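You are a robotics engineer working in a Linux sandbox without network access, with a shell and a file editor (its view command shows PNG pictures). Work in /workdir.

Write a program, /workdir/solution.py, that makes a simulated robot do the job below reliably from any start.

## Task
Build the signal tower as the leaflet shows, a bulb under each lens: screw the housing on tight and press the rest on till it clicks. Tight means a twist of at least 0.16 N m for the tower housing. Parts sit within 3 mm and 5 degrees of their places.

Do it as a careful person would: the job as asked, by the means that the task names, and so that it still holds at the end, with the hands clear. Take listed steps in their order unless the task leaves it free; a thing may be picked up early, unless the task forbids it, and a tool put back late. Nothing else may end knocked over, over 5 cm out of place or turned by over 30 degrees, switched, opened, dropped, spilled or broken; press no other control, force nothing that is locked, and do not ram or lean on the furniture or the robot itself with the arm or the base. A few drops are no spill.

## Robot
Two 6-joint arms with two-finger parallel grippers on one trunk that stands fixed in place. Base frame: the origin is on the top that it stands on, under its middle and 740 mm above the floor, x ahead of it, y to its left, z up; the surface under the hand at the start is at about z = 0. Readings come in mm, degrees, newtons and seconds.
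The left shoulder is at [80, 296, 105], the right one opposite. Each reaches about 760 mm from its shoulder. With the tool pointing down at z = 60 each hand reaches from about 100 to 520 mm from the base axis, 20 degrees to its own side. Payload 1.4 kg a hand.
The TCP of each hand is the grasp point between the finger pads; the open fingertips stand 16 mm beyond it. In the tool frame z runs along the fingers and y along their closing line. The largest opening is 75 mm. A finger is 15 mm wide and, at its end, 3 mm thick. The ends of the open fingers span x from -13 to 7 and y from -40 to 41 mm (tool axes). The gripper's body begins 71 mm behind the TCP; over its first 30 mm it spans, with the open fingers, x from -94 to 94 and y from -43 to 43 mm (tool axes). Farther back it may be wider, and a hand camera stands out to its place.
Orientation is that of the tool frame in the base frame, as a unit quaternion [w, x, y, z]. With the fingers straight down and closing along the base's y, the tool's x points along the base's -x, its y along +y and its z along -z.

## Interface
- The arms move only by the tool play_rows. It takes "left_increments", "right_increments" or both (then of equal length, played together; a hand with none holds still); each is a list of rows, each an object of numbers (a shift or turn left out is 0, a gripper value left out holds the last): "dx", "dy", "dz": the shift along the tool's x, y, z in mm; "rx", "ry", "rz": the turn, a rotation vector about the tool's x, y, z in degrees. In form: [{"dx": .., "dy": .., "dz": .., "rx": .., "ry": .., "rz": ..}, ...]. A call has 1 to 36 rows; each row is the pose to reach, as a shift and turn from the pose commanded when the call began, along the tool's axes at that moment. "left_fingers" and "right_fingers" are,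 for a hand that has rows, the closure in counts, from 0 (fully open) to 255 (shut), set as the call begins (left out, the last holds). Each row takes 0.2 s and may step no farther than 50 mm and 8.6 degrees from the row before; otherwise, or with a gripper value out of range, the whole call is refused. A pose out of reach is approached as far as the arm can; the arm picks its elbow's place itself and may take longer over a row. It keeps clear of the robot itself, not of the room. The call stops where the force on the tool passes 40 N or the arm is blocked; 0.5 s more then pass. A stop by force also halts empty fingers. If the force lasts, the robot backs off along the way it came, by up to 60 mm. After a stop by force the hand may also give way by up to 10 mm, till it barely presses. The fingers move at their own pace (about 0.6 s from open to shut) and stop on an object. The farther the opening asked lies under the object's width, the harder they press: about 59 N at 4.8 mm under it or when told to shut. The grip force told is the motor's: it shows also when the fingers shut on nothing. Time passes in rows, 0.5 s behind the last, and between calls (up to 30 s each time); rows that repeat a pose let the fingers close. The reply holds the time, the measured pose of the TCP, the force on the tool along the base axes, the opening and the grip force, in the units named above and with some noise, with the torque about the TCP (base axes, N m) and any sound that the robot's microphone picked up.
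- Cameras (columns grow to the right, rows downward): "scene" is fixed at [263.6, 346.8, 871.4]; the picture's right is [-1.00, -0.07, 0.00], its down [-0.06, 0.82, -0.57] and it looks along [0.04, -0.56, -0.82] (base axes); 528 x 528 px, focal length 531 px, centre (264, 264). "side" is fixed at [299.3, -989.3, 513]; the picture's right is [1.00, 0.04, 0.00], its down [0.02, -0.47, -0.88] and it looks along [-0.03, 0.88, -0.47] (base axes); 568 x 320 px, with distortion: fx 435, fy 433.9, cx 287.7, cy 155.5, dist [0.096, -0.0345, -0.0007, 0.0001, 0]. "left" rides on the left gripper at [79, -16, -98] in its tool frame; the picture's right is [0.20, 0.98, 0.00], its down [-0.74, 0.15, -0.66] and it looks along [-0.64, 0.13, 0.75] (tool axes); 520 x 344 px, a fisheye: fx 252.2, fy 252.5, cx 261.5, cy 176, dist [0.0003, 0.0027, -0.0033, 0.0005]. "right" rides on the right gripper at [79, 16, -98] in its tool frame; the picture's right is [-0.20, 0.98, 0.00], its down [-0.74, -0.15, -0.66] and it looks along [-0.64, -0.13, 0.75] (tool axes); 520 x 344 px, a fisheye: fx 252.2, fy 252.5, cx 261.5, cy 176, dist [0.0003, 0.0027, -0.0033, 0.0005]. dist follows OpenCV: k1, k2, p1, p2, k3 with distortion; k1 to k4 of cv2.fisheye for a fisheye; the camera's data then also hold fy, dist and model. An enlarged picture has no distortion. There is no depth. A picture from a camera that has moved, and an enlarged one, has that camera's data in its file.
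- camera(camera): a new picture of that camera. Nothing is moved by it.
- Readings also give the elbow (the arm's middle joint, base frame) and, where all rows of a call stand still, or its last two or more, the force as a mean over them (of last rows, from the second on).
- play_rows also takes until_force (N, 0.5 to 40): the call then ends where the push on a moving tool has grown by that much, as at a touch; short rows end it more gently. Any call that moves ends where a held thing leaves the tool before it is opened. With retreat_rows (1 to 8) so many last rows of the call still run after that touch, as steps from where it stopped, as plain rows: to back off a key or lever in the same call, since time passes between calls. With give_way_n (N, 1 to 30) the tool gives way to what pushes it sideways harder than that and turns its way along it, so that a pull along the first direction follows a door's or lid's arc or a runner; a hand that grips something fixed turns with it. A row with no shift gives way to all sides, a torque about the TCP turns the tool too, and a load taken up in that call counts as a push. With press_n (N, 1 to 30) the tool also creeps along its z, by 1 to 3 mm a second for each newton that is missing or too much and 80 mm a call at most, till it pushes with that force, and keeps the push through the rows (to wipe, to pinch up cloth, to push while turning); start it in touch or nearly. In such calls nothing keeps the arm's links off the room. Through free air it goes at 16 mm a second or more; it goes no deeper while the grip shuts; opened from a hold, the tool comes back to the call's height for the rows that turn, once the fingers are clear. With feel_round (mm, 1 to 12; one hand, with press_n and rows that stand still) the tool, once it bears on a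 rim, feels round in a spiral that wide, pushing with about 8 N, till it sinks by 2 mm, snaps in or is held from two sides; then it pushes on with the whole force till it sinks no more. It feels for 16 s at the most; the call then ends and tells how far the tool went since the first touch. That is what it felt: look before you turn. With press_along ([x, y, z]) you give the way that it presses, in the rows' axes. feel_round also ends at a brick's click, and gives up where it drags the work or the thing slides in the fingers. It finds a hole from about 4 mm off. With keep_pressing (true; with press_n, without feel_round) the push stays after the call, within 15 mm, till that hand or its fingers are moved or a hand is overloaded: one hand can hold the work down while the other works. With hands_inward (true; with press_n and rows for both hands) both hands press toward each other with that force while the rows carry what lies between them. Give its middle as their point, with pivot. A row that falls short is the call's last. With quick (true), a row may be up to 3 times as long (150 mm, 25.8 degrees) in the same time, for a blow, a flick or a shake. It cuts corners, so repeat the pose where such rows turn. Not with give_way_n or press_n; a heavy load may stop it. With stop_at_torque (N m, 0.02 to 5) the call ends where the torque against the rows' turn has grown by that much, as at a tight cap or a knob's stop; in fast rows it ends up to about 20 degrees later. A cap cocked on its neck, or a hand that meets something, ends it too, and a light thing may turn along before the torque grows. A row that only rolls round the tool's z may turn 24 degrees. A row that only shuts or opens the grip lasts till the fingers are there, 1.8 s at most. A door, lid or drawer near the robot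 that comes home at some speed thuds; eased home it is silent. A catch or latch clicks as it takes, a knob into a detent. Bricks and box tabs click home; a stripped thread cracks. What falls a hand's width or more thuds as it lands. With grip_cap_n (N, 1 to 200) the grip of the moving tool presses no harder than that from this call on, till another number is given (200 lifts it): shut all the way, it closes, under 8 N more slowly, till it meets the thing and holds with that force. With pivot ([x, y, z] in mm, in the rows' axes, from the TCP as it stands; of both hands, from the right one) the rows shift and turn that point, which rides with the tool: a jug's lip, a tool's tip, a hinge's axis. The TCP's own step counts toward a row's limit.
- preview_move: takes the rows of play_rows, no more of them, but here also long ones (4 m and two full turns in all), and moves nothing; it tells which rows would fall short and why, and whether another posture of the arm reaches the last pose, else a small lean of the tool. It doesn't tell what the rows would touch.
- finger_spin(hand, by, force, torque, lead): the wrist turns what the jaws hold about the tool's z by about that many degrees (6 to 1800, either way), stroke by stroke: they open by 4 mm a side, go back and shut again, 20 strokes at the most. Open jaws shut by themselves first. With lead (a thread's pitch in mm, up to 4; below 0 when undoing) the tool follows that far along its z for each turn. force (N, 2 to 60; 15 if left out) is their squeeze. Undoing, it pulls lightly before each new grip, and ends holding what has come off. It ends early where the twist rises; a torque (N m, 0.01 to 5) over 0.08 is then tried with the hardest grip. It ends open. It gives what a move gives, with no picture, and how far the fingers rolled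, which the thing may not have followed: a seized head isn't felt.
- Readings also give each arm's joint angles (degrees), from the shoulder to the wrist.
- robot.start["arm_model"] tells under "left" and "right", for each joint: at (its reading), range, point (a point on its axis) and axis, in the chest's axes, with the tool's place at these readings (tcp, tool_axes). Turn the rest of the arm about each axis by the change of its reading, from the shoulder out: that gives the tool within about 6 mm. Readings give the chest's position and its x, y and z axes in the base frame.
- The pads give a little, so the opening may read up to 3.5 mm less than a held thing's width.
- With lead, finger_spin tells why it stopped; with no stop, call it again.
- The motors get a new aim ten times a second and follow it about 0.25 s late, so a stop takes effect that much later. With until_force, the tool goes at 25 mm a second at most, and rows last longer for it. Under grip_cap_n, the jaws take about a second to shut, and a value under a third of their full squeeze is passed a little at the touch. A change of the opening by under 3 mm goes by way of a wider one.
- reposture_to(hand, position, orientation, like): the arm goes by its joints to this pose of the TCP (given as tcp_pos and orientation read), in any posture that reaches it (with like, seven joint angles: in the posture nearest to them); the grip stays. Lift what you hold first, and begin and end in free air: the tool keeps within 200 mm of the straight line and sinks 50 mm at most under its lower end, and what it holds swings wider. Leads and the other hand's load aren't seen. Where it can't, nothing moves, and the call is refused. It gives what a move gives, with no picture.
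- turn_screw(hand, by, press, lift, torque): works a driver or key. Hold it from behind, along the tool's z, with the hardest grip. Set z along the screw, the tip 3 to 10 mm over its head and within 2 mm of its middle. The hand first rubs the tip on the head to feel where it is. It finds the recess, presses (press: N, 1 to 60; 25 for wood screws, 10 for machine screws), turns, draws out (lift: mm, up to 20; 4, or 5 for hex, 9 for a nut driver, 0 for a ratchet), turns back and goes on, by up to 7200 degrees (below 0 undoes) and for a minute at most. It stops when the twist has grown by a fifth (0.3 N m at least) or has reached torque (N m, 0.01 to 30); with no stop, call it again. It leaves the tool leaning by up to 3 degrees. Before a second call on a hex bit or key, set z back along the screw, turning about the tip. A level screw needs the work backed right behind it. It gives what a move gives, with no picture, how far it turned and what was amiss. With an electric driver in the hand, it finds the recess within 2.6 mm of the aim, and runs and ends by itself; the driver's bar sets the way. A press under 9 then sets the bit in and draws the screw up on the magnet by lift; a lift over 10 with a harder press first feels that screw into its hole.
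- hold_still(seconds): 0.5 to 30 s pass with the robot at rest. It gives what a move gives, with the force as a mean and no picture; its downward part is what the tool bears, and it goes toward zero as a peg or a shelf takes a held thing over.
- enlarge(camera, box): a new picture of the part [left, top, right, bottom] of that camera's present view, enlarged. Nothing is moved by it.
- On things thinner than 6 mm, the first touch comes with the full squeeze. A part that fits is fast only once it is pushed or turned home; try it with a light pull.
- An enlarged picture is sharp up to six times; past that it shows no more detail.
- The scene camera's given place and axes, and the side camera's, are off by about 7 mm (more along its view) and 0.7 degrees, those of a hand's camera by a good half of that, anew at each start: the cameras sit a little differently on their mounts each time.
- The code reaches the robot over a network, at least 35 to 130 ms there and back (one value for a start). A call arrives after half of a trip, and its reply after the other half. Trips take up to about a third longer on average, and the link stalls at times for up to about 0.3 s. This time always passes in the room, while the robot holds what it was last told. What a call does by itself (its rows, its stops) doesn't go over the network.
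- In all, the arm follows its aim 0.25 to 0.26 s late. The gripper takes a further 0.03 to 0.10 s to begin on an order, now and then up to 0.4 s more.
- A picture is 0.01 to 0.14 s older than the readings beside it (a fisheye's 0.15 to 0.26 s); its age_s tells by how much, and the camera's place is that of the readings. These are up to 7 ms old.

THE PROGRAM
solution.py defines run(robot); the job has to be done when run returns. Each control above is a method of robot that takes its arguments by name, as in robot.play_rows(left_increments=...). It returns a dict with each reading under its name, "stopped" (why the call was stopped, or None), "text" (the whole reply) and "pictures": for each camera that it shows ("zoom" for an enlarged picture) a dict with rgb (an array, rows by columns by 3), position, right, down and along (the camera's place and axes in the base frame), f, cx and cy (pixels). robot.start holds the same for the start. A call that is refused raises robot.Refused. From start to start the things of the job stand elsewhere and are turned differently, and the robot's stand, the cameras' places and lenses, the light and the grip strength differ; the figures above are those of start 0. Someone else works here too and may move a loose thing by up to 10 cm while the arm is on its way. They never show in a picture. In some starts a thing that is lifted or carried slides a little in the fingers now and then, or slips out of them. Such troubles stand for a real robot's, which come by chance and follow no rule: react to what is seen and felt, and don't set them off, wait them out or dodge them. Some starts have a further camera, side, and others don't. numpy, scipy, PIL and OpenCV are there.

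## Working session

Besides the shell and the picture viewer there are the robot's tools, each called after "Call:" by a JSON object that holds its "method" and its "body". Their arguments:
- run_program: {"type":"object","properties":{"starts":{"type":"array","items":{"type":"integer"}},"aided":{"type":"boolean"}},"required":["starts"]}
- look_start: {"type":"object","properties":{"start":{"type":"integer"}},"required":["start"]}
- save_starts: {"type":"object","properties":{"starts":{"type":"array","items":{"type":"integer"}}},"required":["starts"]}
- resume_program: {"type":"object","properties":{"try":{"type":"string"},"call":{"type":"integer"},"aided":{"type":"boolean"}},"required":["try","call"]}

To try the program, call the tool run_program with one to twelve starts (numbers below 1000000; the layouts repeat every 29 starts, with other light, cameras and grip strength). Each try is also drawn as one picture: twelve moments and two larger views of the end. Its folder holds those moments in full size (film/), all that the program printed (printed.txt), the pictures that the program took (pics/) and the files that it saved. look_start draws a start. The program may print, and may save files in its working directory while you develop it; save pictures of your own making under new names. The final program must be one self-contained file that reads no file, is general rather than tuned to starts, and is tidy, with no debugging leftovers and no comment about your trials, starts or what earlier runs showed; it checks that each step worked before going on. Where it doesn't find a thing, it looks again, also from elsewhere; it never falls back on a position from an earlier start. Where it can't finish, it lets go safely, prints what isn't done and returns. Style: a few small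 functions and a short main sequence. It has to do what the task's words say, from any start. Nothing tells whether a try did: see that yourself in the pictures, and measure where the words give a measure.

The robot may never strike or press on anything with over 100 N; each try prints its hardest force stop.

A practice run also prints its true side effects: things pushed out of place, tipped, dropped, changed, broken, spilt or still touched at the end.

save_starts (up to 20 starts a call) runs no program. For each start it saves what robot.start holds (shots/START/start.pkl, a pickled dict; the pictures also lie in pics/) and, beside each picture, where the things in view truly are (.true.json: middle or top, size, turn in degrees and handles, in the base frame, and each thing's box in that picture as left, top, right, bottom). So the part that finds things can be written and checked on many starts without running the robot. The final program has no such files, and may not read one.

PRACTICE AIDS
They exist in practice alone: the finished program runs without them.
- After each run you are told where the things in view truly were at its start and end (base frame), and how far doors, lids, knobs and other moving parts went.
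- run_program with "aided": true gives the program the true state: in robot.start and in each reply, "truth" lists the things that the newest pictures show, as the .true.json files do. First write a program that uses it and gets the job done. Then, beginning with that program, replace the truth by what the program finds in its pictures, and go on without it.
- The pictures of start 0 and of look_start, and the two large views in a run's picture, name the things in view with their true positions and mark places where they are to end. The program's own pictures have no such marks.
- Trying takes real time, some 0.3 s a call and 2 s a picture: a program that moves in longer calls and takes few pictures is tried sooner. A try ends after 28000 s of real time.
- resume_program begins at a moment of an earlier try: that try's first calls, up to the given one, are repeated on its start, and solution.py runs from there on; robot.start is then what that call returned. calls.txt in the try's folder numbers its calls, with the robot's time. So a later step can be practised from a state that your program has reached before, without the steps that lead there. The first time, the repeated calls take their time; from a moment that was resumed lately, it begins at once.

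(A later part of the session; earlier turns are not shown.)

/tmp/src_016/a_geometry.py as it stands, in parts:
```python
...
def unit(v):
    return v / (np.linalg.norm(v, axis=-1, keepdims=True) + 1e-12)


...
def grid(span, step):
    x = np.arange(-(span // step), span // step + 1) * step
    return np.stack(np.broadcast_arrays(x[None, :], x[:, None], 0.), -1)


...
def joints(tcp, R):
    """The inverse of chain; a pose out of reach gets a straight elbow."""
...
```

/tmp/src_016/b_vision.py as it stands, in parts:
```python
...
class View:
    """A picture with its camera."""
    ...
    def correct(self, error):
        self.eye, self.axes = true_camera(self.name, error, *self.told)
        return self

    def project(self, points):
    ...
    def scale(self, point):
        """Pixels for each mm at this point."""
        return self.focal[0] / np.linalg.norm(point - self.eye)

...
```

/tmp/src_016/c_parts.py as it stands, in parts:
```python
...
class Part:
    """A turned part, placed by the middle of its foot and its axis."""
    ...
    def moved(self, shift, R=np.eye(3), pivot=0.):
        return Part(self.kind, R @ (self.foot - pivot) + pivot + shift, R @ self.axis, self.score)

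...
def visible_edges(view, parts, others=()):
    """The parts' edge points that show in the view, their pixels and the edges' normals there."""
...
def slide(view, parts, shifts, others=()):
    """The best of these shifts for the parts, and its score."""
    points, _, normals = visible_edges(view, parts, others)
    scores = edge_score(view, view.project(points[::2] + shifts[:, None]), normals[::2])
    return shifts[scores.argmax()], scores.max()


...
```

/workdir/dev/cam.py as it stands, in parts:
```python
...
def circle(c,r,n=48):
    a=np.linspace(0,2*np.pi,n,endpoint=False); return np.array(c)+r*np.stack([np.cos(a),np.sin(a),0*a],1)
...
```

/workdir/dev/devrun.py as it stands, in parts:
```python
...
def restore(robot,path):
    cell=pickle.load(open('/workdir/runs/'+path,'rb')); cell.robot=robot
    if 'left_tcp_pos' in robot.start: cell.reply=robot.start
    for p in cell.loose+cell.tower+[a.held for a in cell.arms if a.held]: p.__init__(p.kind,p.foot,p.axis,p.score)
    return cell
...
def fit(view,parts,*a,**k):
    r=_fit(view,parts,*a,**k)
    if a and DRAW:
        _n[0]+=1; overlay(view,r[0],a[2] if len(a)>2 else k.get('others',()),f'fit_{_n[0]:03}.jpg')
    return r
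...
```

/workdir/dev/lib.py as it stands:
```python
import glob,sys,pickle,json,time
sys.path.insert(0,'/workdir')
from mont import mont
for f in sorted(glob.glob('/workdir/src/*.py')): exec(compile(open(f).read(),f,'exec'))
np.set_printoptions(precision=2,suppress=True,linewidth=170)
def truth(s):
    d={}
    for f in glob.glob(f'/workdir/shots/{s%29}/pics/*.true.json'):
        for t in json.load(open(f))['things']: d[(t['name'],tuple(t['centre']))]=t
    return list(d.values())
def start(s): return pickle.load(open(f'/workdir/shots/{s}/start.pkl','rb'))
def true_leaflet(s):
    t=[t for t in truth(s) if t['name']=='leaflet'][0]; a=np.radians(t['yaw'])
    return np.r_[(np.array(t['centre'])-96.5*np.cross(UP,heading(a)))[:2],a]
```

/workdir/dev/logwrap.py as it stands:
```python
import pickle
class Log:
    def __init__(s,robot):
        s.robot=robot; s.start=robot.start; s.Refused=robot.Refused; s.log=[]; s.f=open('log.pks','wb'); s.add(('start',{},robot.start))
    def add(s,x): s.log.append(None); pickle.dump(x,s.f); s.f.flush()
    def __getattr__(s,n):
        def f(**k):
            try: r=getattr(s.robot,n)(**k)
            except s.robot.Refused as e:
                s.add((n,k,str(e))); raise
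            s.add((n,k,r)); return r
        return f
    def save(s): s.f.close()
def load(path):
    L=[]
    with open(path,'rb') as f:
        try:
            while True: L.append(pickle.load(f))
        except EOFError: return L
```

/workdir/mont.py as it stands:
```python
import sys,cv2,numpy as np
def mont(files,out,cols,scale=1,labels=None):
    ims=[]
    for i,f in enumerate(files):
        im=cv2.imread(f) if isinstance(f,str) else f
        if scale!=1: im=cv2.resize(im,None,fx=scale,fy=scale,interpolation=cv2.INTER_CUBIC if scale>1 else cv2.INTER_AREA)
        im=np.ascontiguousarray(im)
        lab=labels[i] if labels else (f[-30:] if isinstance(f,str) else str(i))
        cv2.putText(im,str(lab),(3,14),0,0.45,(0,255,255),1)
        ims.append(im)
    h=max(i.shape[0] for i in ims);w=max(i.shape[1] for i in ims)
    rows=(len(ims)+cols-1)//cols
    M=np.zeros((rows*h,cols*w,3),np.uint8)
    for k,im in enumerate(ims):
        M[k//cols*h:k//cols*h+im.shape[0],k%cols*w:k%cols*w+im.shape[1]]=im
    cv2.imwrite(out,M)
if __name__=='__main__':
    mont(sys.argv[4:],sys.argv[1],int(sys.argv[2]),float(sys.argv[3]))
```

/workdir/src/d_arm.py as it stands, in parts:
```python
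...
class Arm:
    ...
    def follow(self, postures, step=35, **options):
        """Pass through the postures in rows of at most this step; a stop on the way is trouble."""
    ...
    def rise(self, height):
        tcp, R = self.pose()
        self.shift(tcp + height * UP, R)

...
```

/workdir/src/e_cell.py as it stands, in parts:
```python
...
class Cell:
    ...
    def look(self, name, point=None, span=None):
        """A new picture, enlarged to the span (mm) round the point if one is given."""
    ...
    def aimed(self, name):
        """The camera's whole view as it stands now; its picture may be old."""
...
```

View /workdir/v/a.png

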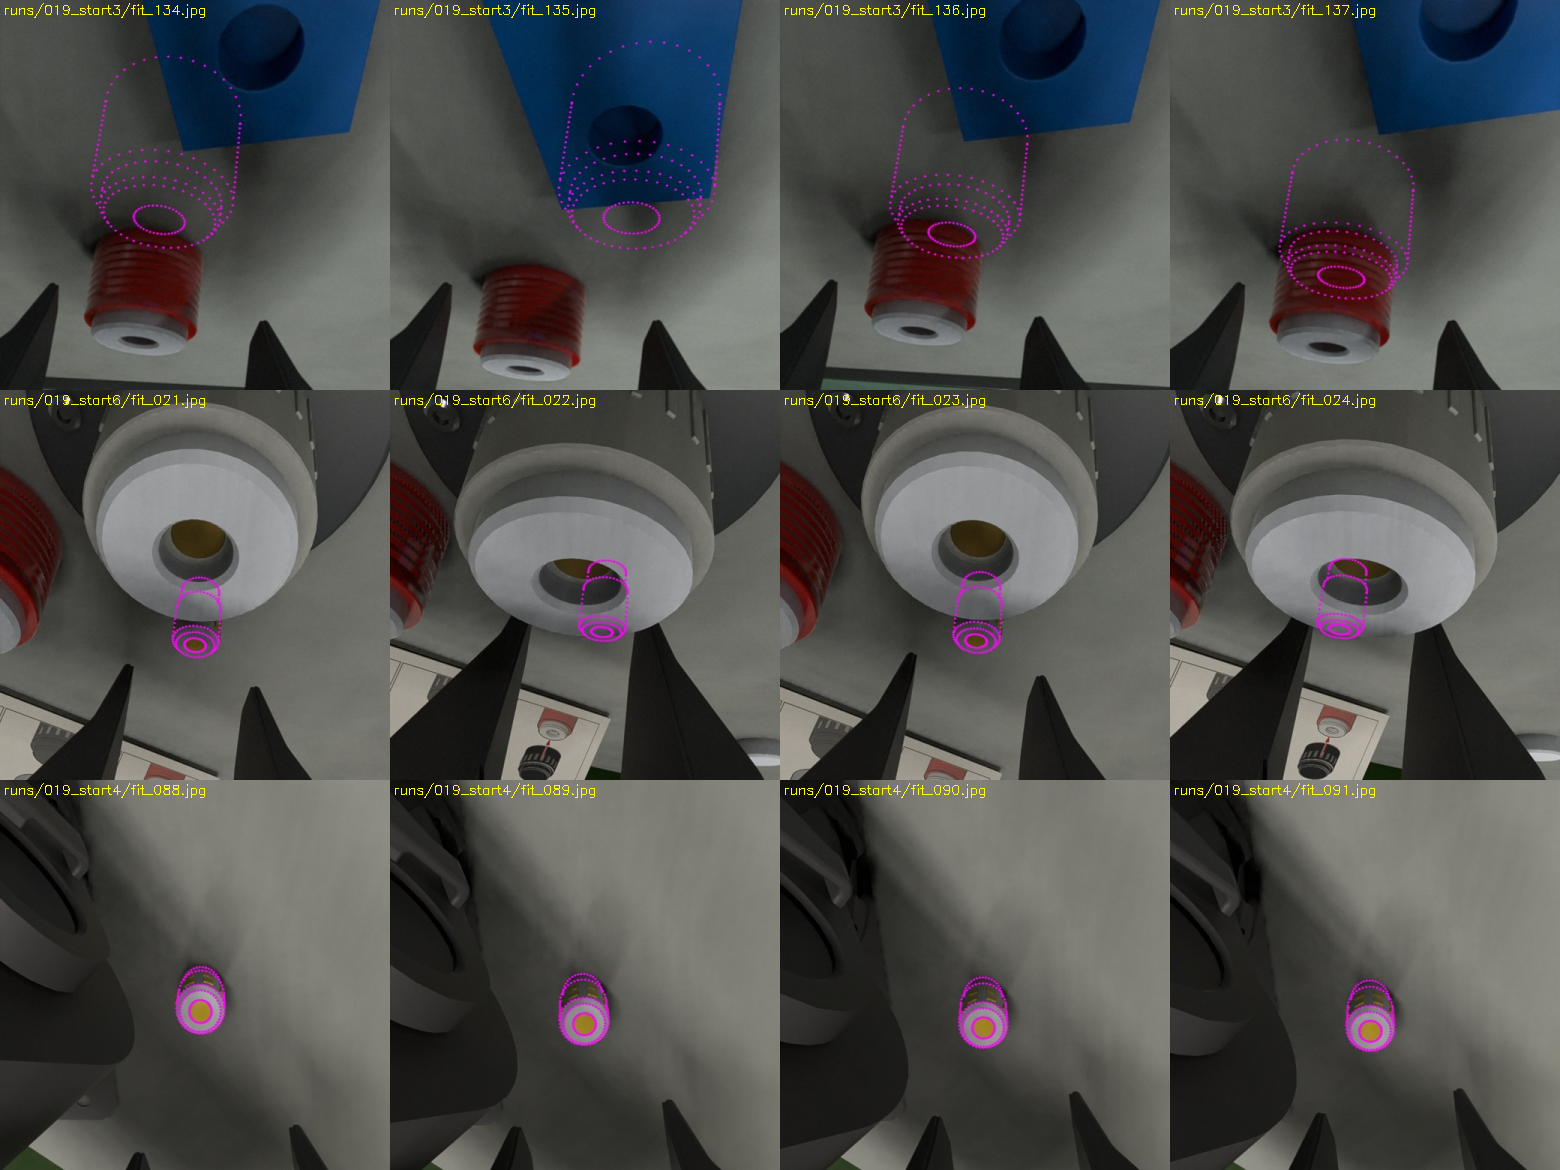

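```bash
cd /workdir/dev && cat > t15.py <<'E'
from lib import *
from logwrap import load
L=load(f'/workdir/runs/{sys.argv[1]}/log.pks'); a,b=int(sys.argv[2]),int(sys.argv[3])
prev={}
for i,(n,k,r) in enumerate(L[:b+1]):
    if isinstance(r,dict) and 'left_tcp_pos' in r:
        for h in('left','right'):
            p=np.array(r[h+'_tcp_pos']); R=Rotation.from_quat(np.roll(r[h+'_orientation'],-1)).as_matrix(); q=np.array(r[h+'_joint angles'])
            if i>=a and n=='play_rows' and h+'_increments' in k:
                row=k[h+'_increments'][-1]; d=prev[h][1]@[row.get(a,0) for a in('dx','dy','dz')]
                print(i,h[0],len(k[h+'_increments']),'t',r['t'],'to',(prev[h][0]+d).round(0),'off',(p-prev[h][0]-d).round(1),'q',np.delete(q,2).round(),'my',np.degrees(joints(p-SHOULDER[h],R)).round(),r[h+'_force'],r[h+'_opening'])
                for l in r['text'].split('\n'):
                    if l.strip() and not l.startswith(('left_','right_','chest','t:','left joints allow','right joints allow')): print('      ',l[:300])
            prev[h]=p,R,q
    elif i>=a: print(i,n,k.get('camera'),r if isinstance(r,str) else '')
E
python3 t15.py 019_start3 250 256; python3 t15.py 019_start4 280 290;  python3 t15.py 019_start1 10 17; cat ../runs/019_start1/out.txt
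```

```text
250 l 4 t 491.1 to [348. 220. 186.] off [-0.7  0.2 -1.1] q [ 14. -12. 104.  57.  86.  -6.] my [-14. -11.  90.  71.  -4.   6.] [-1.3, -0.4, -1.0] 38.6
251 l 22 t 496.8 to [607. 458.  61.] off [-1.8 -0.7  0.1] q [-16.  58.  35.  59.  92.   2.] my [16. 58. 21. 72.  2. -2.] [1.5, 0.7, 0.9] 71.5
252 enlarge left 
253 l 3 t 498.2 to [605. 457.  61.] off [-1.6  0.4 -3.3] q [-16.  57.  37.  58.  92.   2.] my [16. 57. 23. 71.  2. -2.] [-1.2, -1.2, -1.0] 74.6
254 l 4 t 499.6 to [603. 457.  87.] off [-4.2 -1.3 -5. ] q [-16.  64.  17.  72.  92.   2.] my [16. 64.  4. 85.  2. -2.] [1.1, 0.9, -0.3] 74.6
255 enlarge scene 
256 enlarge scene 
280 r 4 t 520.6 to [ 135. -341.   62.] off [ 4.6 -8.1 31.6] q [-48. -36. 136.  77.  89.  31.] my [-48. -36. 122.  91.   1.  31.] [-0.5, -0.9, 0.6] 38.9
       right hand out of reach, approached as far as the arm can: row 1 (row 1: the arm would meet the robot's body; short by 17.0 mm and 1.0 degrees)
       stops so far: 1, the hardest at 47 N
281 r 4 t 521.3 to [ 135. -341.   62.] off [ 4.6 -8.1 31.5] q [-48. -36. 136.  77.  89.  31.] my [-48. -36. 122.  91.   1.  31.] [-0.7, -0.1, 0.8] 38.9
       right hand out of reach, approached as far as the arm can: row 1 (row 1: the arm would meet the robot's body; short by 16.0 mm and 1.0 degrees)
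       stops so far: 1, the hardest at 47 N
282 r 9 t 522.1 to [ 134. -341.   32.] off [ 5.  -8.5 61.4] q [-48. -36. 136.  77.  89.  31.] my [-48. -36. 122.  91.   1.  31.] [0.2, -0.7, 0.8] 38.9
       right hand out of reach, approached as far as the arm can: row 1 (row 1: the arm would meet the robot's body; short by 8.0 mm and 0.0 degrees)
       stops so far: 1, the hardest at 47 N
283 r 9 t 522.9 to [ 134. -341.   32.] off [ 4.9 -8.5 61.4] q [-48. -36. 136.  77.  89.  31.] my [-48. -36. 122.  91.   1.  31.] [-0.4, -0.9, 1.1] 38.9
       right hand out of reach, approached as far as the arm can: row 1 (row 1: the arm would meet the robot's body; short by 9.0 mm and 0.0 degrees)
       stops so far: 1, the hardest at 47 N
284 r 9 t 523.7 to [ 134. -341.   32.] off [ 4.9 -8.5 61.4] q [-48. -36. 136.  77.  89.  31.] my [-48. -36. 122.  91.   1.  31.] [0.2, -0.3, 1.2] 38.9
       right hand out of reach, approached as far as the arm can: row 1 (row 1: the arm would meet the robot's body; short by 9.0 mm and 0.0 degrees)
       stops so far: 1, the hardest at 47 N
285 enlarge right 
286 r 5 t 524.6 to [ 134. -339.   36.] off [  4.6 -10.1  57.8] q [-48. -36. 136.  77.  89.  31.] my [-48. -36. 122.  91.   1.  31.] [-0.9, 0.2, 0.2] 38.9
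       right hand out of reach, approached as far as the arm can: row 1 (row 1: the arm would meet the robot's body; short by 19.0 mm and 1.0 degrees)
       stops so far: 1, the hardest at 47 N
287 r 5 t 525.4 to [ 134. -339.   36.] off [  4.6 -10.1  57.7] q [-48. -36. 136.  77.  89.  31.] my [-48. -36. 122.  91.   1.  31.] [-0.4, -0.7, -0.1] 38.9
       right hand out of reach, approached as far as the arm can: row 1 (row 1: the arm would meet the robot's body; short by 20.0 mm and 1.0 degrees)
       stops so far: 1, the hardest at 47 N
288 r 5 t 526.1 to [ 134. -339.   36.] off [  4.6 -10.   57.7] q [-48. -36. 136.  77.  89.  31.] my [-48. -36. 122.  91.   1.  31.] [0.1, -0.4, -0.5] 38.9
       right hand out of reach, approached as far as the arm can: row 1 (row 1: the arm would meet the robot's body; short by 20.0 mm and 1.0 degrees)
       stops so far: 1, the hardest at 47 N
289 r 3 t 527.5 to [ 139. -349.   94.] off [-0.2 -0.3 -0.1] q [-48. -35. 136.  77.  89.  31.] my [-48. -35. 122.  91.   1.  31.] [0.1, -0.5, -0.7] 0.0
       stops so far: 1, the hardest at 47 N
290 r 3 t 529.1 to [ 139. -349.   93.] off [ 5.1 -3.2 -0.5] q [-48. -35. 136.  76.  89.  31.] my [-48. -35. 122.  90.   1.  31.] [1.3, -0.6, 0.0] 74.9
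       stops so far: 1, the hardest at 47 N
10 camera left 
11 l 24 t 45.9 to [187. 455. 151.] off [-0.6 -3.  -1.2] q [-50.  -7. 105.  81.  91.   4.] my [50. -7. 92. 95.  1. -4.] [0.0, -0.6, -0.1] 75.0
12 r 7 t 48.4 to [ 213. -174.  150.] off [-2.3 -0.4 -1.2] q [ 40.  -6. 105.  82.  91.   0.] my [41. -6. 91. 95. -1.  1.] [0.7, 0.5, 0.1] 75.0
13 camera right 
14 r 9 t 53.1 to [  96. -104.  150.] off [-0.3 -1.3  1.5] q [ 80.  -6. 104.  82.  91.   0.] my [80. -6. 91. 96. -1.  0.] [0.5, -0.3, -0.5] 75.0
15 camera right 
16 r 24 t 60.7 to [ 187. -454.  149.] off [-2.1  7.2  1.8] q [-49.  -6. 105.  83.  91.   0.] my [-49.  -6.  91.  96.  -1.   0.] [-0.3, -1.1, 0.7] 75.0
       the right forearm leant on something, up to 14 N
       stops so far: 1
       stopped in row 24 (right hand): the arm was blocked; the commanded pose is now the measured one
17 r 3 t 62.2 to [ 187. -454.  149.] off [-4.   6.5  2.7] q [-50.  -6. 104.  83.  91.   0.] my [-50.  -6.  91.  97.  -1.   0.] [-0.7, 2.6, -0.7] 75.0
       the right forearm leant on something, up to 14 N
       stops so far: 1
leaflet 13.82354168041044 [516.   124.    -2.18]
Not done: housing, bulb, blue, bulb, green, bulb, orange, bulb, red, buzzer, cap (the right arm was stopped: stopped in row 24 (right hand): the arm was blocked; the commanded pose is now the measured one).
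```

```bash
cd /workdir/dev && cat >> lib.py <<'E'
from logwrap import load
import types
_m=types.ModuleType('devrun'); _m.__dict__.update(globals()); sys.modules['devrun']=_m
def cellof(run,label): return pickle.load(open(f'/workdir/runs/{run}/cell_{label}.pkl','rb'))
def logof(run): return load(f'/workdir/runs/{run}/log.pks')
def viewof(L,i,cell=None):
    n,k,r=L[i]; nm=k['camera']; v=View(nm,r['pictures'].get('zoom') or r['pictures'][nm])
    return v.correct(cell.errors[nm]) if cell else v
def overlay(view,parts,others=(),name=None,sc=1):
    im=cv2.resize(view.rgb[...,::-1],None,fx=sc,fy=sc,interpolation=cv2.INTER_CUBIC)
    _,uv,_=visible_edges(view,parts,others)
    for u in (uv+.5)*sc-.5:
        if np.abs(u).max()<5e3: cv2.circle(im,(int(u[0]*16),int(u[1]*16)),16,(255,0,255),-1,cv2.LINE_AA,4)
    if name: cv2.imwrite(name,im)
    return im
E
cat > t18.py <<'E'
from lib import *
L=logof('019_start3'); c=cellof('019_start3','08')
for lab in ('00','04','05','06','07','08'):
    e=cellof('019_start3',lab).errors['left']; print(lab,e[:3],np.degrees(e[3:12]),e[12:15],np.degrees(e[15:]))
v=viewof(L,252,c); c.reply=L[251][2]; w=c.aimed('left')
print(v.told[0],v.eye,w.told[0],w.eye); print(v.told[1],w.told[1]); print({k:x for k,x in L[252][2]['pictures']['zoom'].items() if k!='rgb'})
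print([t for t in L[252][2]['truth'] if t['name']=='lens'])
E
python3 t18.py
```

```text
00 [ 1.15  0.88 -0.48] [-0.05  0.04 -0.    0.08 -0.16 -0.19 -6.28  1.47 -0.91] [0.13 0.04 0.41] [ 0. -0.]
04 [ 0.77  0.63 -1.16] [-0.13  0.27  0.11 -0.36 -0.6  -0.2  -5.72  0.66 -1.12] [ 0.12  0.52 -0.03] [0.06 0.74]
05 [ 0.8   0.63 -1.22] [-0.13  0.25  0.1  -0.35 -0.47 -0.19 -5.79  0.73 -1.12] [ 0.19  0.55 -0.06] [0.06 0.79]
06 [ 0.82  0.65 -1.25] [-0.11  0.23  0.11 -0.34 -0.43 -0.23 -5.81  0.79 -1.14] [ 0.23  0.74 -0.14] [0.13 0.72]
07 [ 0.85  0.7  -1.31] [-0.09  0.21  0.11 -0.33 -0.39 -0.27 -5.85  0.86 -1.12] [ 0.28  0.83 -0.27] [0.14 0.71]
08 [ 0.85  0.68 -1.33] [-0.09  0.21  0.11 -0.3  -0.31 -0.23 -5.93  0.86 -1.09] [ 0.29  0.8  -0.41] [0.17 0.69]
[500.5 404.7 109.4] [492.99 407.64 109.62] [500.89 404.33 109.19] [493.38 407.26 109.4 ]
[[-0.48  0.27  0.83]
 [ 0.87  0.25  0.42]
 [-0.09  0.93 -0.35]] [[-0.48  0.27  0.83]
 [ 0.87  0.25  0.43]
 [-0.09  0.93 -0.35]]
{'position': array([500.5, 404.7, 109.4]), 'right': array([-0.48,  0.87, -0.09]), 'down': array([0.27, 0.25, 0.93]), 'along': array([ 0.83,  0.42, -0.35]), 'f': 536.0, 'cx': 245.8, 'cy': 483.5, 'age_s': 0.197}
[{'name': 'lens', 'centre': [354.0, 212.0, 63.0], 'size': [50.0, 50.0, 41.0], 'yaw': 42.0, 'tilt': 0, 'foot_top_z': [42.0, 83.0]}, {'name': 'lens', 'centre': [354.0, 212.0, 97.0], 'size': [50.0, 50.0, 41.0], 'yaw': -19.0, 'tilt': 0, 'foot_top_z': [77.0, 118.0]}, {'name': 'lens', 'centre': [354.0, 212.0, 131.0], 'size': [50.0, 50.0, 41.0], 'yaw': 120.0, 'tilt': 0, 'foot_top_z': [111.0, 152.0]}, {'name': 'lens', 'centre': [611.0, 466.0, 21.0], 'size': [50.0, 50.0, 41.0], 'yaw': -111.0, 'tilt': 0, 'foot_top_z': [0.0, 41.0]}]
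```

```bash
cd /workdir && python3 dev/t15.py 019_start3 256 300 2>/dev/null | head -0; cd dev; python3 t15.py 019_start3 263 268; python3 t15.py 019_start3 273 278; cd ..; ls runs/019_start3/film | tail -4; python3 mont.py v/a.png 3 1 runs/019_start3/fit_132.jpg runs/019_start3/fit_133.jpg runs/019_start3/fit_134.jpg runs/019_start3/film/*1[01]*.png
```

```text
263 enlarge left 
264 l 3 t 512.1 to [618. 462.  72.] off [-6.4 -1.9 -9.1] q [-16.  60.  31.  60.  92.   2.] my [16. 60. 18. 73.  2. -2.] [0.4, 0.5, -0.9] 74.6
265 l 4 t 513.6 to [607. 459.  91.] off [-2.4 -0.7 -1.8] q [-16.  64.  17.  70.  92.   2.] my [16. 64.  3. 84.  2. -2.] [1.3, 0.7, 0.8] 74.6
266 enlarge scene 
267 enlarge scene 
268 enlarge scene 
273 enlarge left 
274 l 3 t 525.5 to [618. 461.  72.] off [-3.3  0.1 -4.5] q [-16.  58.  33.  57.  92.   2.] my [16. 58. 20. 71.  2. -2.] [-2.9, -0.6, 0.0] 74.6
275 l 4 t 526.9 to [610. 460.  96.] off [-5.6 -2.3 -6.6] q [-16.  63.  18.  69.  92.   2.] my [16. 63.  4. 83.  2. -3.] [2.3, 1.3, 0.0] 74.6
276 enlarge scene 
277 enlarge scene 
278 enlarge scene 
08_315s.png
09_400s.png
10_469s.png
11_572s.png
```

View /workdir/v/a.png

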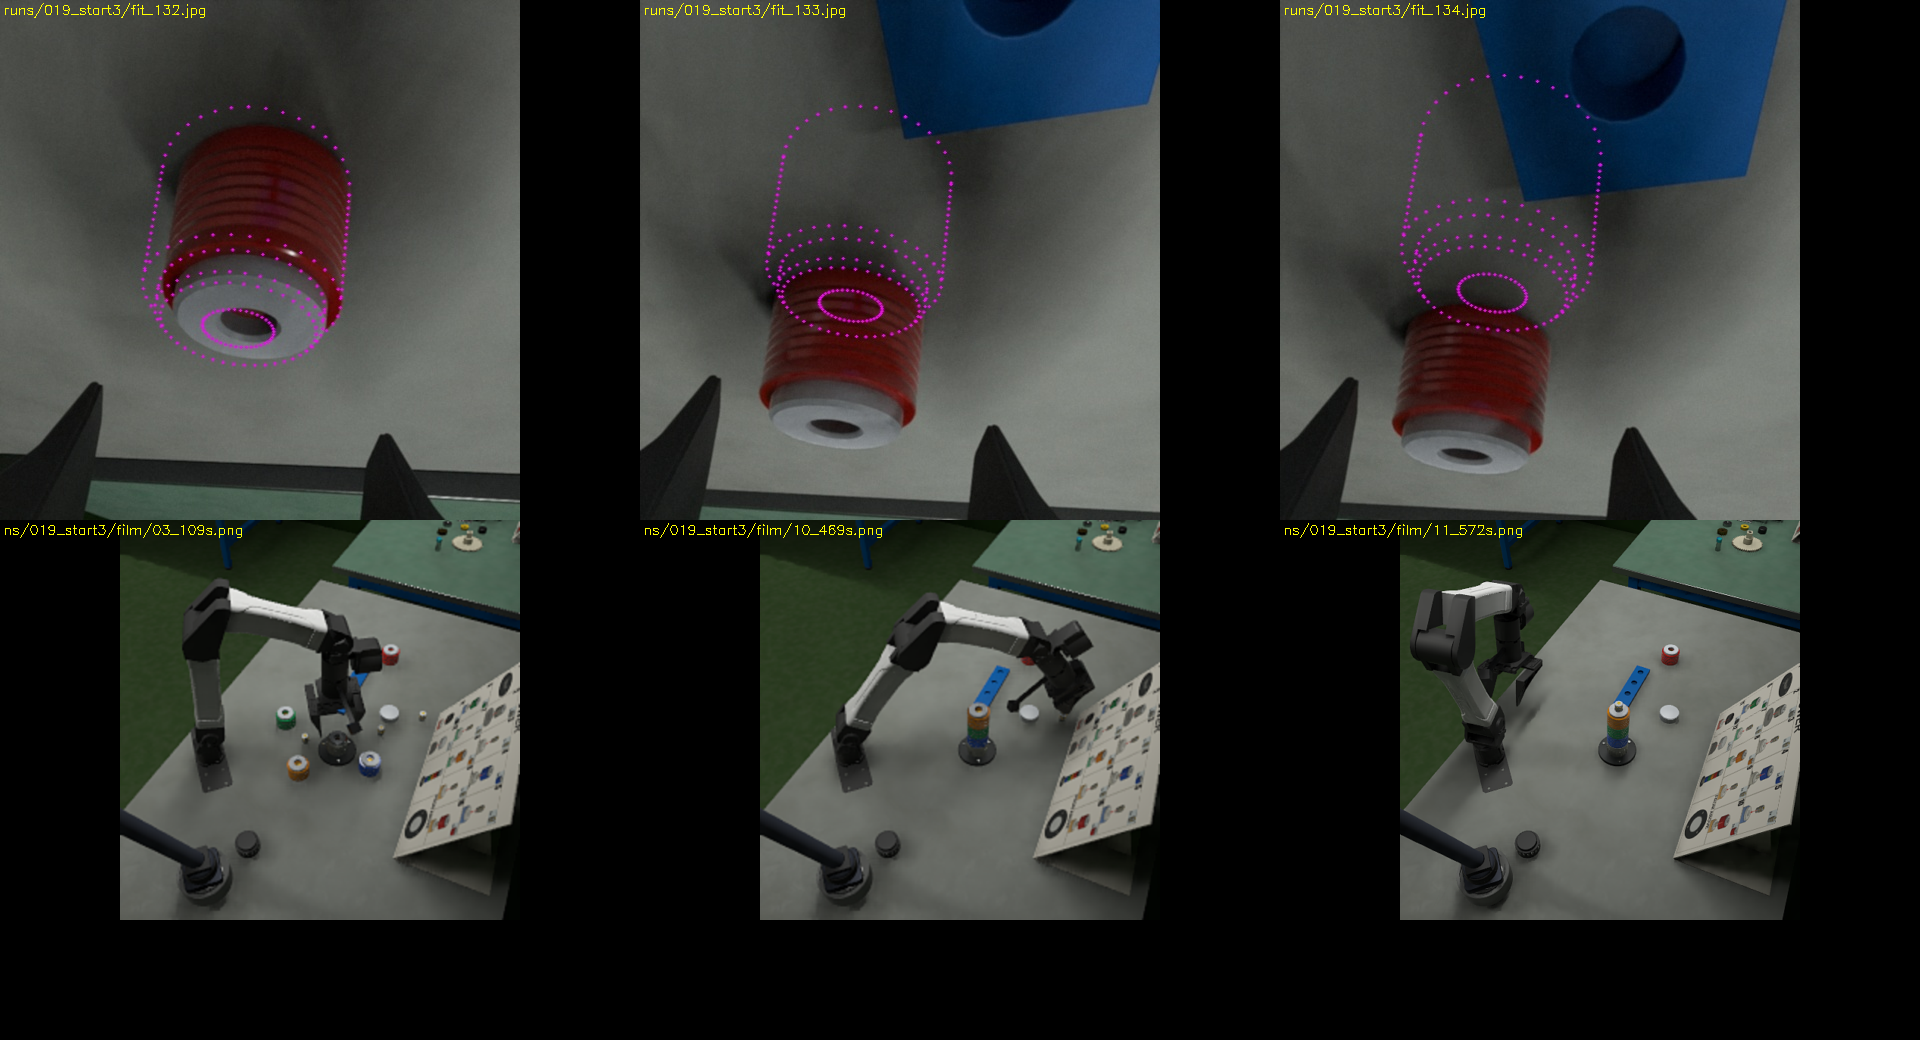

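```bash
cd /workdir/dev && python3 t15.py 019_start3 256 263; python3 t15.py 019_start3 268 273; python3 - <<'E'
from lib import *
L=logof('019_start3'); c=cellof('019_start3','08')
for i in (252,263,273,283):
    v=viewof(L,i,c); p=Part('red',(611,466,0))
    sh,sc=slide(v,[p],grid(30,2).reshape(-1,3)); (s,),sc=fit(v,[p.moved(sh)],30,5); (s,),sc=fit(v,[s],30,5)
    print(i,L[i][2]['pictures']['zoom']['age_s'],v.eye,s.foot-p.foot,s.axis,sc)
    overlay(v,[s],name=f'/tmp/o{i}.png')
print(L[251][1]['left_increments'][-6:])
mont('/workdir/v/a.png',4,.8,[f'/tmp/o{i}.png' for i in (252,263,273,283)]) if 0 else None
E
cat /workdir/mont.py | head -20
```

```text
256 enlarge scene 
257 enlarge scene 
258 enlarge scene 
259 enlarge scene 
260 enlarge scene 
261 enlarge scene 
262 l 3 t 510.7 to [608. 459.  61.] off [10.3  2.6 11.3] q [-16.  58.  33.  57.  92.   2.] my [16. 58. 19. 70.  2. -2.] [-3.5, -1.1, -0.8] 71.5
263 enlarge left 
268 enlarge scene 
269 enlarge scene 
270 enlarge scene 
271 enlarge scene 
272 l 3 t 524.1 to [608. 459.  61.] off [ 9.6  1.8 11.2] q [-16.  58.  33.  57.  92.   2.] my [16. 58. 20. 70.  2. -3.] [-3.6, -1.4, 0.1] 71.5
273 enlarge left 
252 0.197 [492.99 407.64 109.62] [-12.95 -10.49  -1.41] [0.05 0.04 1.  ] 0.40022996
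263 0.199 [502.94 411.2  114.82] [29.45  8.95 -0.12] [0.01 0.03 1.  ] 0.3956649
273 0.198 [502.75 410.37 114.78] [28.94 -3.13 -0.36] [ 0.   -0.02  1.  ] 0.27116638
283 0.208 [501.56 410.51 113.79] [-27.89   6.3   -0.69] [ 0.01 -0.    1.  ] 0.2697435
[{'dx': -131.47784898985122, 'dy': 255.79020248859624, 'dz': 126.14659609964276, 'rx': -18.069770578743945, 'ry': -4.167965209039249, 'rz': -27.407770889962197}, {'dx': -114.15097289663399, 'dy': 276.86855391508647, 'dz': 146.1431808488967, 'rx': -18.913703275024627, 'ry': -2.274300804451702, 'rz': -29.666866576881233}, {'dx': -94.954602596929, 'dy': 296.9717669704519, 'dz': 165.42997904630604, 'rx': -19.69504589935692, 'ry': -0.40562669317467936, 'rz': -31.92792651709723}, {'dx': -73.99931064886005, 'dy': 315.9673641809428, 'dz': 184.00223814650144, 'rx': -20.415391003742887, 'ry': 1.4399845236208644, 'rz': -34.192034324548004}, {'dx': -73.99931064886005, 'dy': 315.9673641809428, 'dz': 184.00223814650144, 'rx': -20.415391003742887, 'ry': 1.4399845236208644, 'rz': -34.192034324548004}, {'dx': -73.99931064886005, 'dy': 315.9673641809428, 'dz': 184.00223814650144, 'rx': -20.415391003742887, 'ry': 1.4399845236208644, 'rz': -34.192034324548004}]
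import sys,cv2,numpy as np
def mont(files,out,cols,scale=1,labels=None):
    ims=[]
    for i,f in enumerate(files):
        im=cv2.imread(f) if isinstance(f,str) else f
        if scale!=1: im=cv2.resize(im,None,fx=scale,fy=scale,interpolation=cv2.INTER_CUBIC if scale>1 else cv2.INTER_AREA)
        im=np.ascontiguousarray(im)
        lab=labels[i] if labels else (f[-30:] if isinstance(f,str) else str(i))
        cv2.putText(im,str(lab),(3,14),0,0.45,(0,255,255),1)
        ims.append(im)
    h=max(i.shape[0] for i in ims);w=max(i.shape[1] for i in ims)
    rows=(len(ims)+cols-1)//cols
    M=np.zeros((rows*h,cols*w,3),np.uint8)
    for k,im in enumerate(ims):
        M[k//cols*h:k//cols*h+im.shape[0],k%cols*w:k%cols*w+im.shape[1]]=im
    cv2.imwrite(out,M)
if __name__=='__main__':
    mont(sys.argv[4:],sys.argv[1],int(sys.argv[2]),float(sys.argv[3]))
```

```bash
cd /workdir && cat > solution.py <<'E'
import sys; sys.path.insert(0,'/workdir/dev')
from devrun import *
def run(robot):
    cell=restore(robot,'019_start3/cell_08.pkl')
    arm=cell.arms[0]; p=Part('red',(611,466,0))
    def meas():
        v=cell.look('left',p.middle,60)
        best=max((slide(v,[p.moved(unit(p.middle-v.eye)*d)],grid(12,1.5).reshape(-1,3))+(d,) for d in range(-10,41,5)),key=lambda b:b[1])
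        (s,),sc=fit(v,[p.moved(best[0]+unit(p.middle-v.eye)*best[2])],30,5)
        print(cell.reply['t'],cell.reply['left_tcp_pos'],v.told[0],s.foot-p.foot,round(sc,2))
    meas()
    for i in range(3):
        cell.act('hold_still',seconds=.5); meas()
    q=arm.q()
    arm.rise(30); meas(); cell.act('hold_still',seconds=1); meas()
    arm.follow([arm.q(),q]); meas()
    for i in range(3):
        cell.act('hold_still',seconds=.5); meas()
E
```

```text
(no output)
```

Call:
{"method": "resume_program", "body": {"try": "019_start3", "call": 251}}

```text
start 3: the program ran to its end; ended at 510 s after 19 calls; force stops 0; side effects: none; picture: runs/020_start3/film.png
truly, at the start (base frame, mm): tower housing middle [216.0, -110.0, 21.0], turned -135.0 degrees; led bulb middle [474.0, 225.0, 13.0], turned 151.0 degrees; lens middle [406.0, 139.0, 21.0], turned 32.0 degrees; led bulb middle [289.0, 263.0, 13.0], turned -171.0 degrees; lens middle [262.0, 338.0, 21.0], turned 11.0 degrees; led bulb middle [592.0, 231.0, 13.0], turned 53.0 degrees; lens middle [246.0, 183.0, 21.0], turned 139.0 degrees; led bulb middle [338.0, 317.0, 13.0], turned -150.0 degrees; lens middle [611.0, 466.0, 21.0], turned -111.0 degrees; buzzer middle [93.0, 42.0, 16.0], turned 90.0 degrees; tower cap middle [518.0, 271.0, 10.0], turned -58.0 degrees; leaflet middle [576.0, 10.0, 133.0], turned -132.0 degrees
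truly, at the end (base frame, mm): tower housing middle [354.0, 212.0, 29.0], turned -83.0 degrees; led bulb middle [354.0, 212.0, 124.0], turned 170.0 degrees; lens middle [354.0, 212.0, 63.0], turned 42.0 degrees; led bulb middle [354.0, 212.0, 56.0], turned -161.0 degrees; lens middle [354.0, 212.0, 97.0], turned -19.0 degrees; led bulb middle [354.0, 212.0, 158.0], turned 44.0 degrees; lens middle [354.0, 212.0, 131.0], turned 120.0 degrees; led bulb middle [354.0, 212.0, 90.0], turned -160.0 degrees; lens middle [611.0, 466.0, 21.0], turned -111.0 degrees; buzzer middle [93.0, 42.0, 16.0], turned 90.0 degrees; tower cap middle [518.0, 271.0, 10.0], turned -58.0 degrees; leaflet middle [576.0, 10.0, 133.0], turned -132.0 degrees
496.8 [605.4, 457.2, 61.1] [500.3 404.6 109.5] [  4.49   0.71 -13.18] 0.65
498.2 [604.3, 456.7, 59.5] [499.5 404.6 108.7] [9.56 2.58 2.67] 0.81
499.6 [604.3, 456.7, 59.4] [499.5 404.6 108.6] [9.69 2.59 2.63] 0.83
501.0 [604.2, 456.7, 59.3] [499.4 404.6 108.6] [9.56 2.64 2.7 ] 0.82
502.7 [598.7, 455.6, 81.5] [495.2 403.5 133. ] [-19.71 -10.52   6.79] 0.11
504.6 [601.4, 456.5, 84.4] [496.9 404.  134.1] [22.56  9.38 -9.89] 0.47
506.1 [610.7, 458.1, 67.4] [504.3 405.3 111. ] [10.7  -6.69 -0.21] 0.25
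507.5 [607.9, 457.3, 63.2] [502.  404.6 109.5] [ 5.34 -8.46  5.4 ] 0.32
508.9 [608.8, 457.5, 64.8] [502.8 404.8 110.4] [9.3  1.65 1.82] 0.84
510.3 [608.8, 457.5, 64.9] [502.8 404.8 110.4] [9.22 1.55 1.84] 0.84
```

```bash
cd /workdir/dev && cat > t19.py <<'E'
from lib import *
D={'left':[],'right':[]}
for s in (0,2,3,4,6,8):
    L=logof(f'019_start{s}'); rep=L[0][2]
    for i,(n,k,r) in enumerate(L[1:],1):
        if isinstance(r,str): continue
        if 'left_tcp_pos' in r: rep=r; last=i
        if n in('enlarge','camera') and k['camera'] in MOUNT and last==i-1:
            h=k['camera']; v=viewof(L,i); R=Rotation.from_quat(np.roll(rep[h+'_orientation'],-1)).as_matrix(); tcp=np.array(rep[h+'_tcp_pos'])
            D[h].append([s,i,*(R.T@(v.told[0]-tcp)-MOUNT[h][0]),rep[h+'_joint angles'][3],rep[h+'_joint angles'][1]])
for h in D:
    A=np.array(D[h]); m=np.median(A[:,2:5],0); d=np.linalg.norm(A[:,2:5]-m,axis=1)
    print(h,len(A),m,np.percentile(d,[25,50,75,90,95,99]))
    for a,x in sorted(zip(A.tolist(),d),key=lambda t:-t[1])[:14]: print('  ',np.array(a),round(x,2))
E
python3 t19.py; grep -h -A1 -e '^take' ../runs/019_start[02348]/out.txt | grep -v '^--' | paste - - | awk '{$1=$1};1' | cut -c1-120 | head -70
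```

```text
left 295 [ 0.26 -0.08 -0.24] [0.39 0.54 0.68 0.84 1.   1.17]
   [  3.   303.     1.29   0.89  -0.17  32.3   59.4 ] 1.42
   [ 6.   57.   -0.88 -0.05  0.16 71.6  34.8 ] 1.21
   [ 6.   49.   -0.86 -0.11  0.12 73.1  33.4 ] 1.18
   [  4.    10.    -0.86  -0.29  -0.02 104.7   -5.4 ] 1.17
   [ 3.   36.   -0.58  0.59  0.19 99.8  13.1 ] 1.16
   [  6.     8.    -0.71  -0.47   0.22 104.7   -5.9 ] 1.14
   [  8.   178.    -0.21   0.93  -0.12  65.1   41.4 ] 1.12
   [ 3.   64.   -0.33  0.75  0.2  99.6  13.3 ] 1.12
   [  3.   159.     0.59   0.34  -1.17 141.8  -21.9 ] 1.07
   [  4.     8.    -0.38  -0.84   0.14 105.    -6.6 ] 1.07
   [  3.   125.     0.05   0.95  -0.12 133.3  -20.1 ] 1.06
   [  2.   367.    -0.44  -0.87  -0.26  73.8   33.1 ] 1.06
   [  2.   210.    -0.43  -0.83  -0.28 108.4   -2.  ] 1.02
   [  6.    10.    -0.72  -0.1   -0.51 104.9   -5.6 ] 1.01
right 174 [-0.44 -0.41  0.2 ] [0.37 0.57 0.8  1.08 1.3  1.48]
   [  4.   285.     0.36   0.93   0.06 136.   -35.6 ] 1.57
   [  4.   249.     0.67   0.63   0.18 139.3  -35.4 ] 1.52
   [  4.   267.     0.55   0.67   0.11 139.4  -35.2 ] 1.47
   [  4.   296.     0.44   0.67  -0.03 139.3  -35.4 ] 1.41
   [  0.    62.     0.86   0.05   0.   110.5    3.8 ] 1.4
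   [  4.   303.     0.47   0.62  -0.02 139.3  -35.4 ] 1.4
   [  4.   214.     0.03   0.9    0.12 144.9  -39.  ] 1.39
   [  4.   321.     0.37   0.61  -0.15 136.1  -35.4 ] 1.35
   [  4.   171.    -0.28   0.9    0.21 142.7  -31.6 ] 1.32
   [  4.   124.    -0.27   0.76   0.71 127.    10.3 ] 1.29
   [  4.   339.     0.5    0.39   0.11 139.2  -35.3 ] 1.24
   [  4.   314.     0.28   0.54   0.09 132.5  -34.7 ] 1.2
   [  4.   278.    -0.02   0.6   -0.21 132.6  -34.7 ] 1.17
   [  4.   260.     0.23   0.54   0.18 138.3  -35.2 ] 1.16
take housing [ 370.65 -226.28 0. ] right 22 -3.3 sight housing [0.89 1.87 0.65] 0.77
take bulb [288.16 -18.48 0. ] right 22 -2.7 sight bulb [-3.08 0.4 2.49] 0.77
take blue [ 578.38 -337.9 0. ] right 28 -3.1 sight blue [ 1.88 0.86 -0.81] 0.82
take bulb [ 111.61 -156.91 0. ] left 35 -3.4 sight bulb [-0.91 -3.72 2.61] 0.68
take green [360.9 -86.77 0. ] right 22 -3.7 sight green [ 0.72 -1.15 -0.35] 0.85
take bulb [ 278.74 -313.77 0. ] right 22 -3.5 sight bulb [-2.84 1.67 1.48] 0.79
take housing [ 387.33 -218.49 0. ] right 22 -3.6 sight housing [2.04 1.47 0.34] 0.66
take housing [391.54 2.43 0. ] left 22 -3.3 sight housing [-11.22 -11.78 2.02] 0.79
take bulb [293.86 9.37 0. ] left 22 -2.7 sight bulb [-1.42 -1.13 0.95] 0.77
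take blue [ 300.18 -150.09 0. ] left 28 -3.0 sight blue [-0. 3.64 1.35] 0.87
take bulb [403.21 134.72 0. ] left 22 -2.7 sight bulb [-1.13 -1.75 0.52] 0.72
take green [172.97 452.36 0. ] left 22 -3.8 sight green [ 2.54 -1.38 -1.48] 0.83
take bulb [ 77.34 148.69 0. ] right 28 -3.2 sight bulb [-4.47 16.22 -1.4 ] 0.49
take bulb [ 77.46 150.86 0. ] right 28 -3.3 sight bulb [-2.62 -3.33 8.07] 0.7
take bulb [390.91 0.03 -0. ] right 28 -3.0 sight bulb [-14.47 -11.5 2.54] 0.29
take bulb [367.58 -14.7 0. ] left 28 -2.9 sight bulb [-3.62 -0.91 0.95] 0.76
take orange [ 178.21 -171.52 0. ] left 28 -3.1 sight orange [-1.52 4.26 3.42] 0.85
take bulb [349.4 374.1 0. ] left 28 -3.1 sight bulb [-0.73 -0.08 -1.21] 0.74
take red [195.73 132.26 0. ] left 28 -3.8 sight red [-0.92 0.16 1.25] 0.81
take buzzer [351.69 224.02 0. ] left 28 -4.0 sight buzzer [ 0.81 -0.88 -2.75] 0.78
take cap [260.4 446.14 0. ] left 35 -5.3 sight cap [ 1.48 0.44 -2.44] 0.77
take housing [ 216.55 -111.81 0. ] left 28 -3.4 sight housing [ 4.75 -8.1 0.57] 0.55
take bulb [288.32 263.72 0. ] left 22 -3.7 sight bulb [-1.27 0.54 1.43] 0.65
take blue [405.79 138.33 0. ] left 22 -3.0 sight blue [0.05 0.55 0.57] 0.78
take bulb [336.6 316.15 0. ] left 22 -2.8 sight bulb [-0.55 0.55 0.77] 0.75
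take green [261.16 338.61 0. ] left 22 -3.3 sight green [ 1.33 0.83 -1.24] 0.83
take bulb [473.08 225.09 0. ] left 28 -4.7 sight bulb [ 2.18 -1.72 -0.42] 0.61
take bulb [421.03 90.38 0. ] left 28 -2.9 sight bulb [ 1.38 -1.94 0.01] 0.64
take orange [245.72 183.1 0. ] left 28 -3.8 sight orange [-0.61 0.98 -0.07] 0.87
take bulb [592.46 232.54 0. ] left 35 -3.6 sight bulb [-1.15 -1.2 1.5 ] 0.65
take red [610.43 466.21 0. ] left 35 -5.4 sight red [-8.91 -8.21 -2.22] 0.37
take red [610.9 467.37 0. ] left 35 -5.7 sight red [14.47 -1.02 -0.3 ] 0.3
take red [611.12 467.27 0. ] left 35 -5.8 sight red [ 5.37 -5.05 1.1 ] 0.17
take red [610.94 466.98 0. ] left 35 -5.7 sight red [-15.91 14.72 1.38] 0.25
take red [611.22 467.19 0. ] left 35 -5.9 sight red [13. 5.79 0.44] 0.21
take red [611.28 467.21 0. ] left 35 -5.9 sight red [11.04 1.53 -0.46] 0.35
take housing [ 414.03 -520.66 0. ] right 22 -3.3 sight housing [-0.89 0.28 1.83] 0.77
take bulb [ 451.13 -277.05 0. ] right 22 -3.0 sight bulb [-1.74 0.29 1.51] 0.83
take bulb [ 485.82 -150.32 0. ] right 22 -3.0 sight bulb [-0.03 0.33 1.99] 0.78
take blue [ 597.18 -331.89 0. ] right 28 -3.3 sight blue [-0.39 1.21 -0.24] 0.85
take bulb [ 250.37 -317.24 0. ] right 22 -4.0 sight bulb [-1.92 -0.49 1.69] 0.77
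take green [400.49 -84.96 0. ] right 28 -2.9 sight green [ 0.31 0.17 -0.9 ] 0.8
take bulb [ 173.11 -277.49 0. ] right 15 -6.1 sight bulb [10.76 8.49 -1.11] 0.21
take bulb [ 199.86 -365.63 0. ] right 22 -4.2 sight bulb [ 0.17 -0.06 0.44] 0.81
take orange [ 388.27 -383.34 0. ] right 28 -3.0 sight orange [ 0.58 0.32 -0.71] 0.82
take housing [180.82 234.23 0. ] left 15 -5.7 sight housing [ 0.36 0.09 -0.44] 0.73
take bulb [445.54 305.88 0. ] left 22 -5.5 sight bulb [ 1.62 -2.05 -0.52] 0.78
take blue [175.71 50.86 0. ] left 22 -3.4 sight blue [-1.81 1.61 1.1 ] 0.84
take bulb [232.42 323.68 0. ] left 22 -3.8 sight bulb [-2.54 -0.1 0.23] 0.75
take green [542.32 289.34 0. ] left 28 -3.1 sight green [ 3.09 -2.91 -3.44] 0.85
take bulb [492.03 339.08 0. ] left 28 -4.1 sight bulb [ 2.31 -0.06 -0.25] 0.71
take orange [425.18 223.12 0. ] left 15 -8.2 sight orange [-0.6 -0.27 -0.09] 0.82
take bulb [540.04 499.35 0. ] left 28 -3.1 sight bulb [2.82 1.33 0.61] 0.76
take red [358.73 529.42 0. ] left 28 -3.1 sight red [ 0.14 0.02 -0.24] 0.83
take buzzer [346.97 299.56 0. ] left 22 -11.3 sight buzzer [-0.09 0.04 -1.1 ] 0.85
take cap [632.49 419.22 0. ] left 35 -4.9 sight cap [ 5.97 6.72 -0.48] 0.78
```

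```bash
cd /workdir/dev && cat >> lib.py <<'E'
def recs(pattern='*'):
    return [r for f in sorted(glob.glob(f'/workdir/dev/rec_{pattern}.pkl')) for r in pickle.load(open(f,'rb'))]
def rview(r): return View(r['hand'],r['picture']).correct(r['error'])
def rtruth(r,p):
    nm={'housing':'tower housing','bulb':'led bulb','cap':'tower cap','buzzer':'buzzer'}.get(p.kind,'lens')
    T=[t for t in r['truth'] or [] if t['name']==nm]
    return min(T,key=lambda t:np.linalg.norm(t['centre']-p.middle),default=None)
def crop(v,p,half=30,size=260,gain=True):
    c=v.project(p.middle); h=half*v.scale(p.middle); s=size/(2*h)
    im=cv2.warpAffine(v.rgb[...,::-1],np.array([[s,0,size/2-s*c[0]],[0,s,size/2-s*c[1]]]),(size,size),flags=cv2.INTER_CUBIC)
    return np.clip((im/np.percentile(im,98))**.7*255,0,255).astype(np.uint8) if gain else im
E
cat > t20.py <<'E'
from lib import *
R=[r for r in recs() if r['what']=='held' and r['before'][0]=='bulb']
ims=[];lab=[]
for r in R[::4][:48]:
    v=rview(r); p=Part(*r['before']).moved(*r['pose']); t=rtruth(r,p)
    ims.append(crop(v,p,24,200)); lab.append(f"{r['run'][-1]}:{r['i']} t{t and t['tilt']}")
mont(ims,'/workdir/v/a.png',8,1,lab); print(len(R))
E
python3 t20.py
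```

```text
146
```

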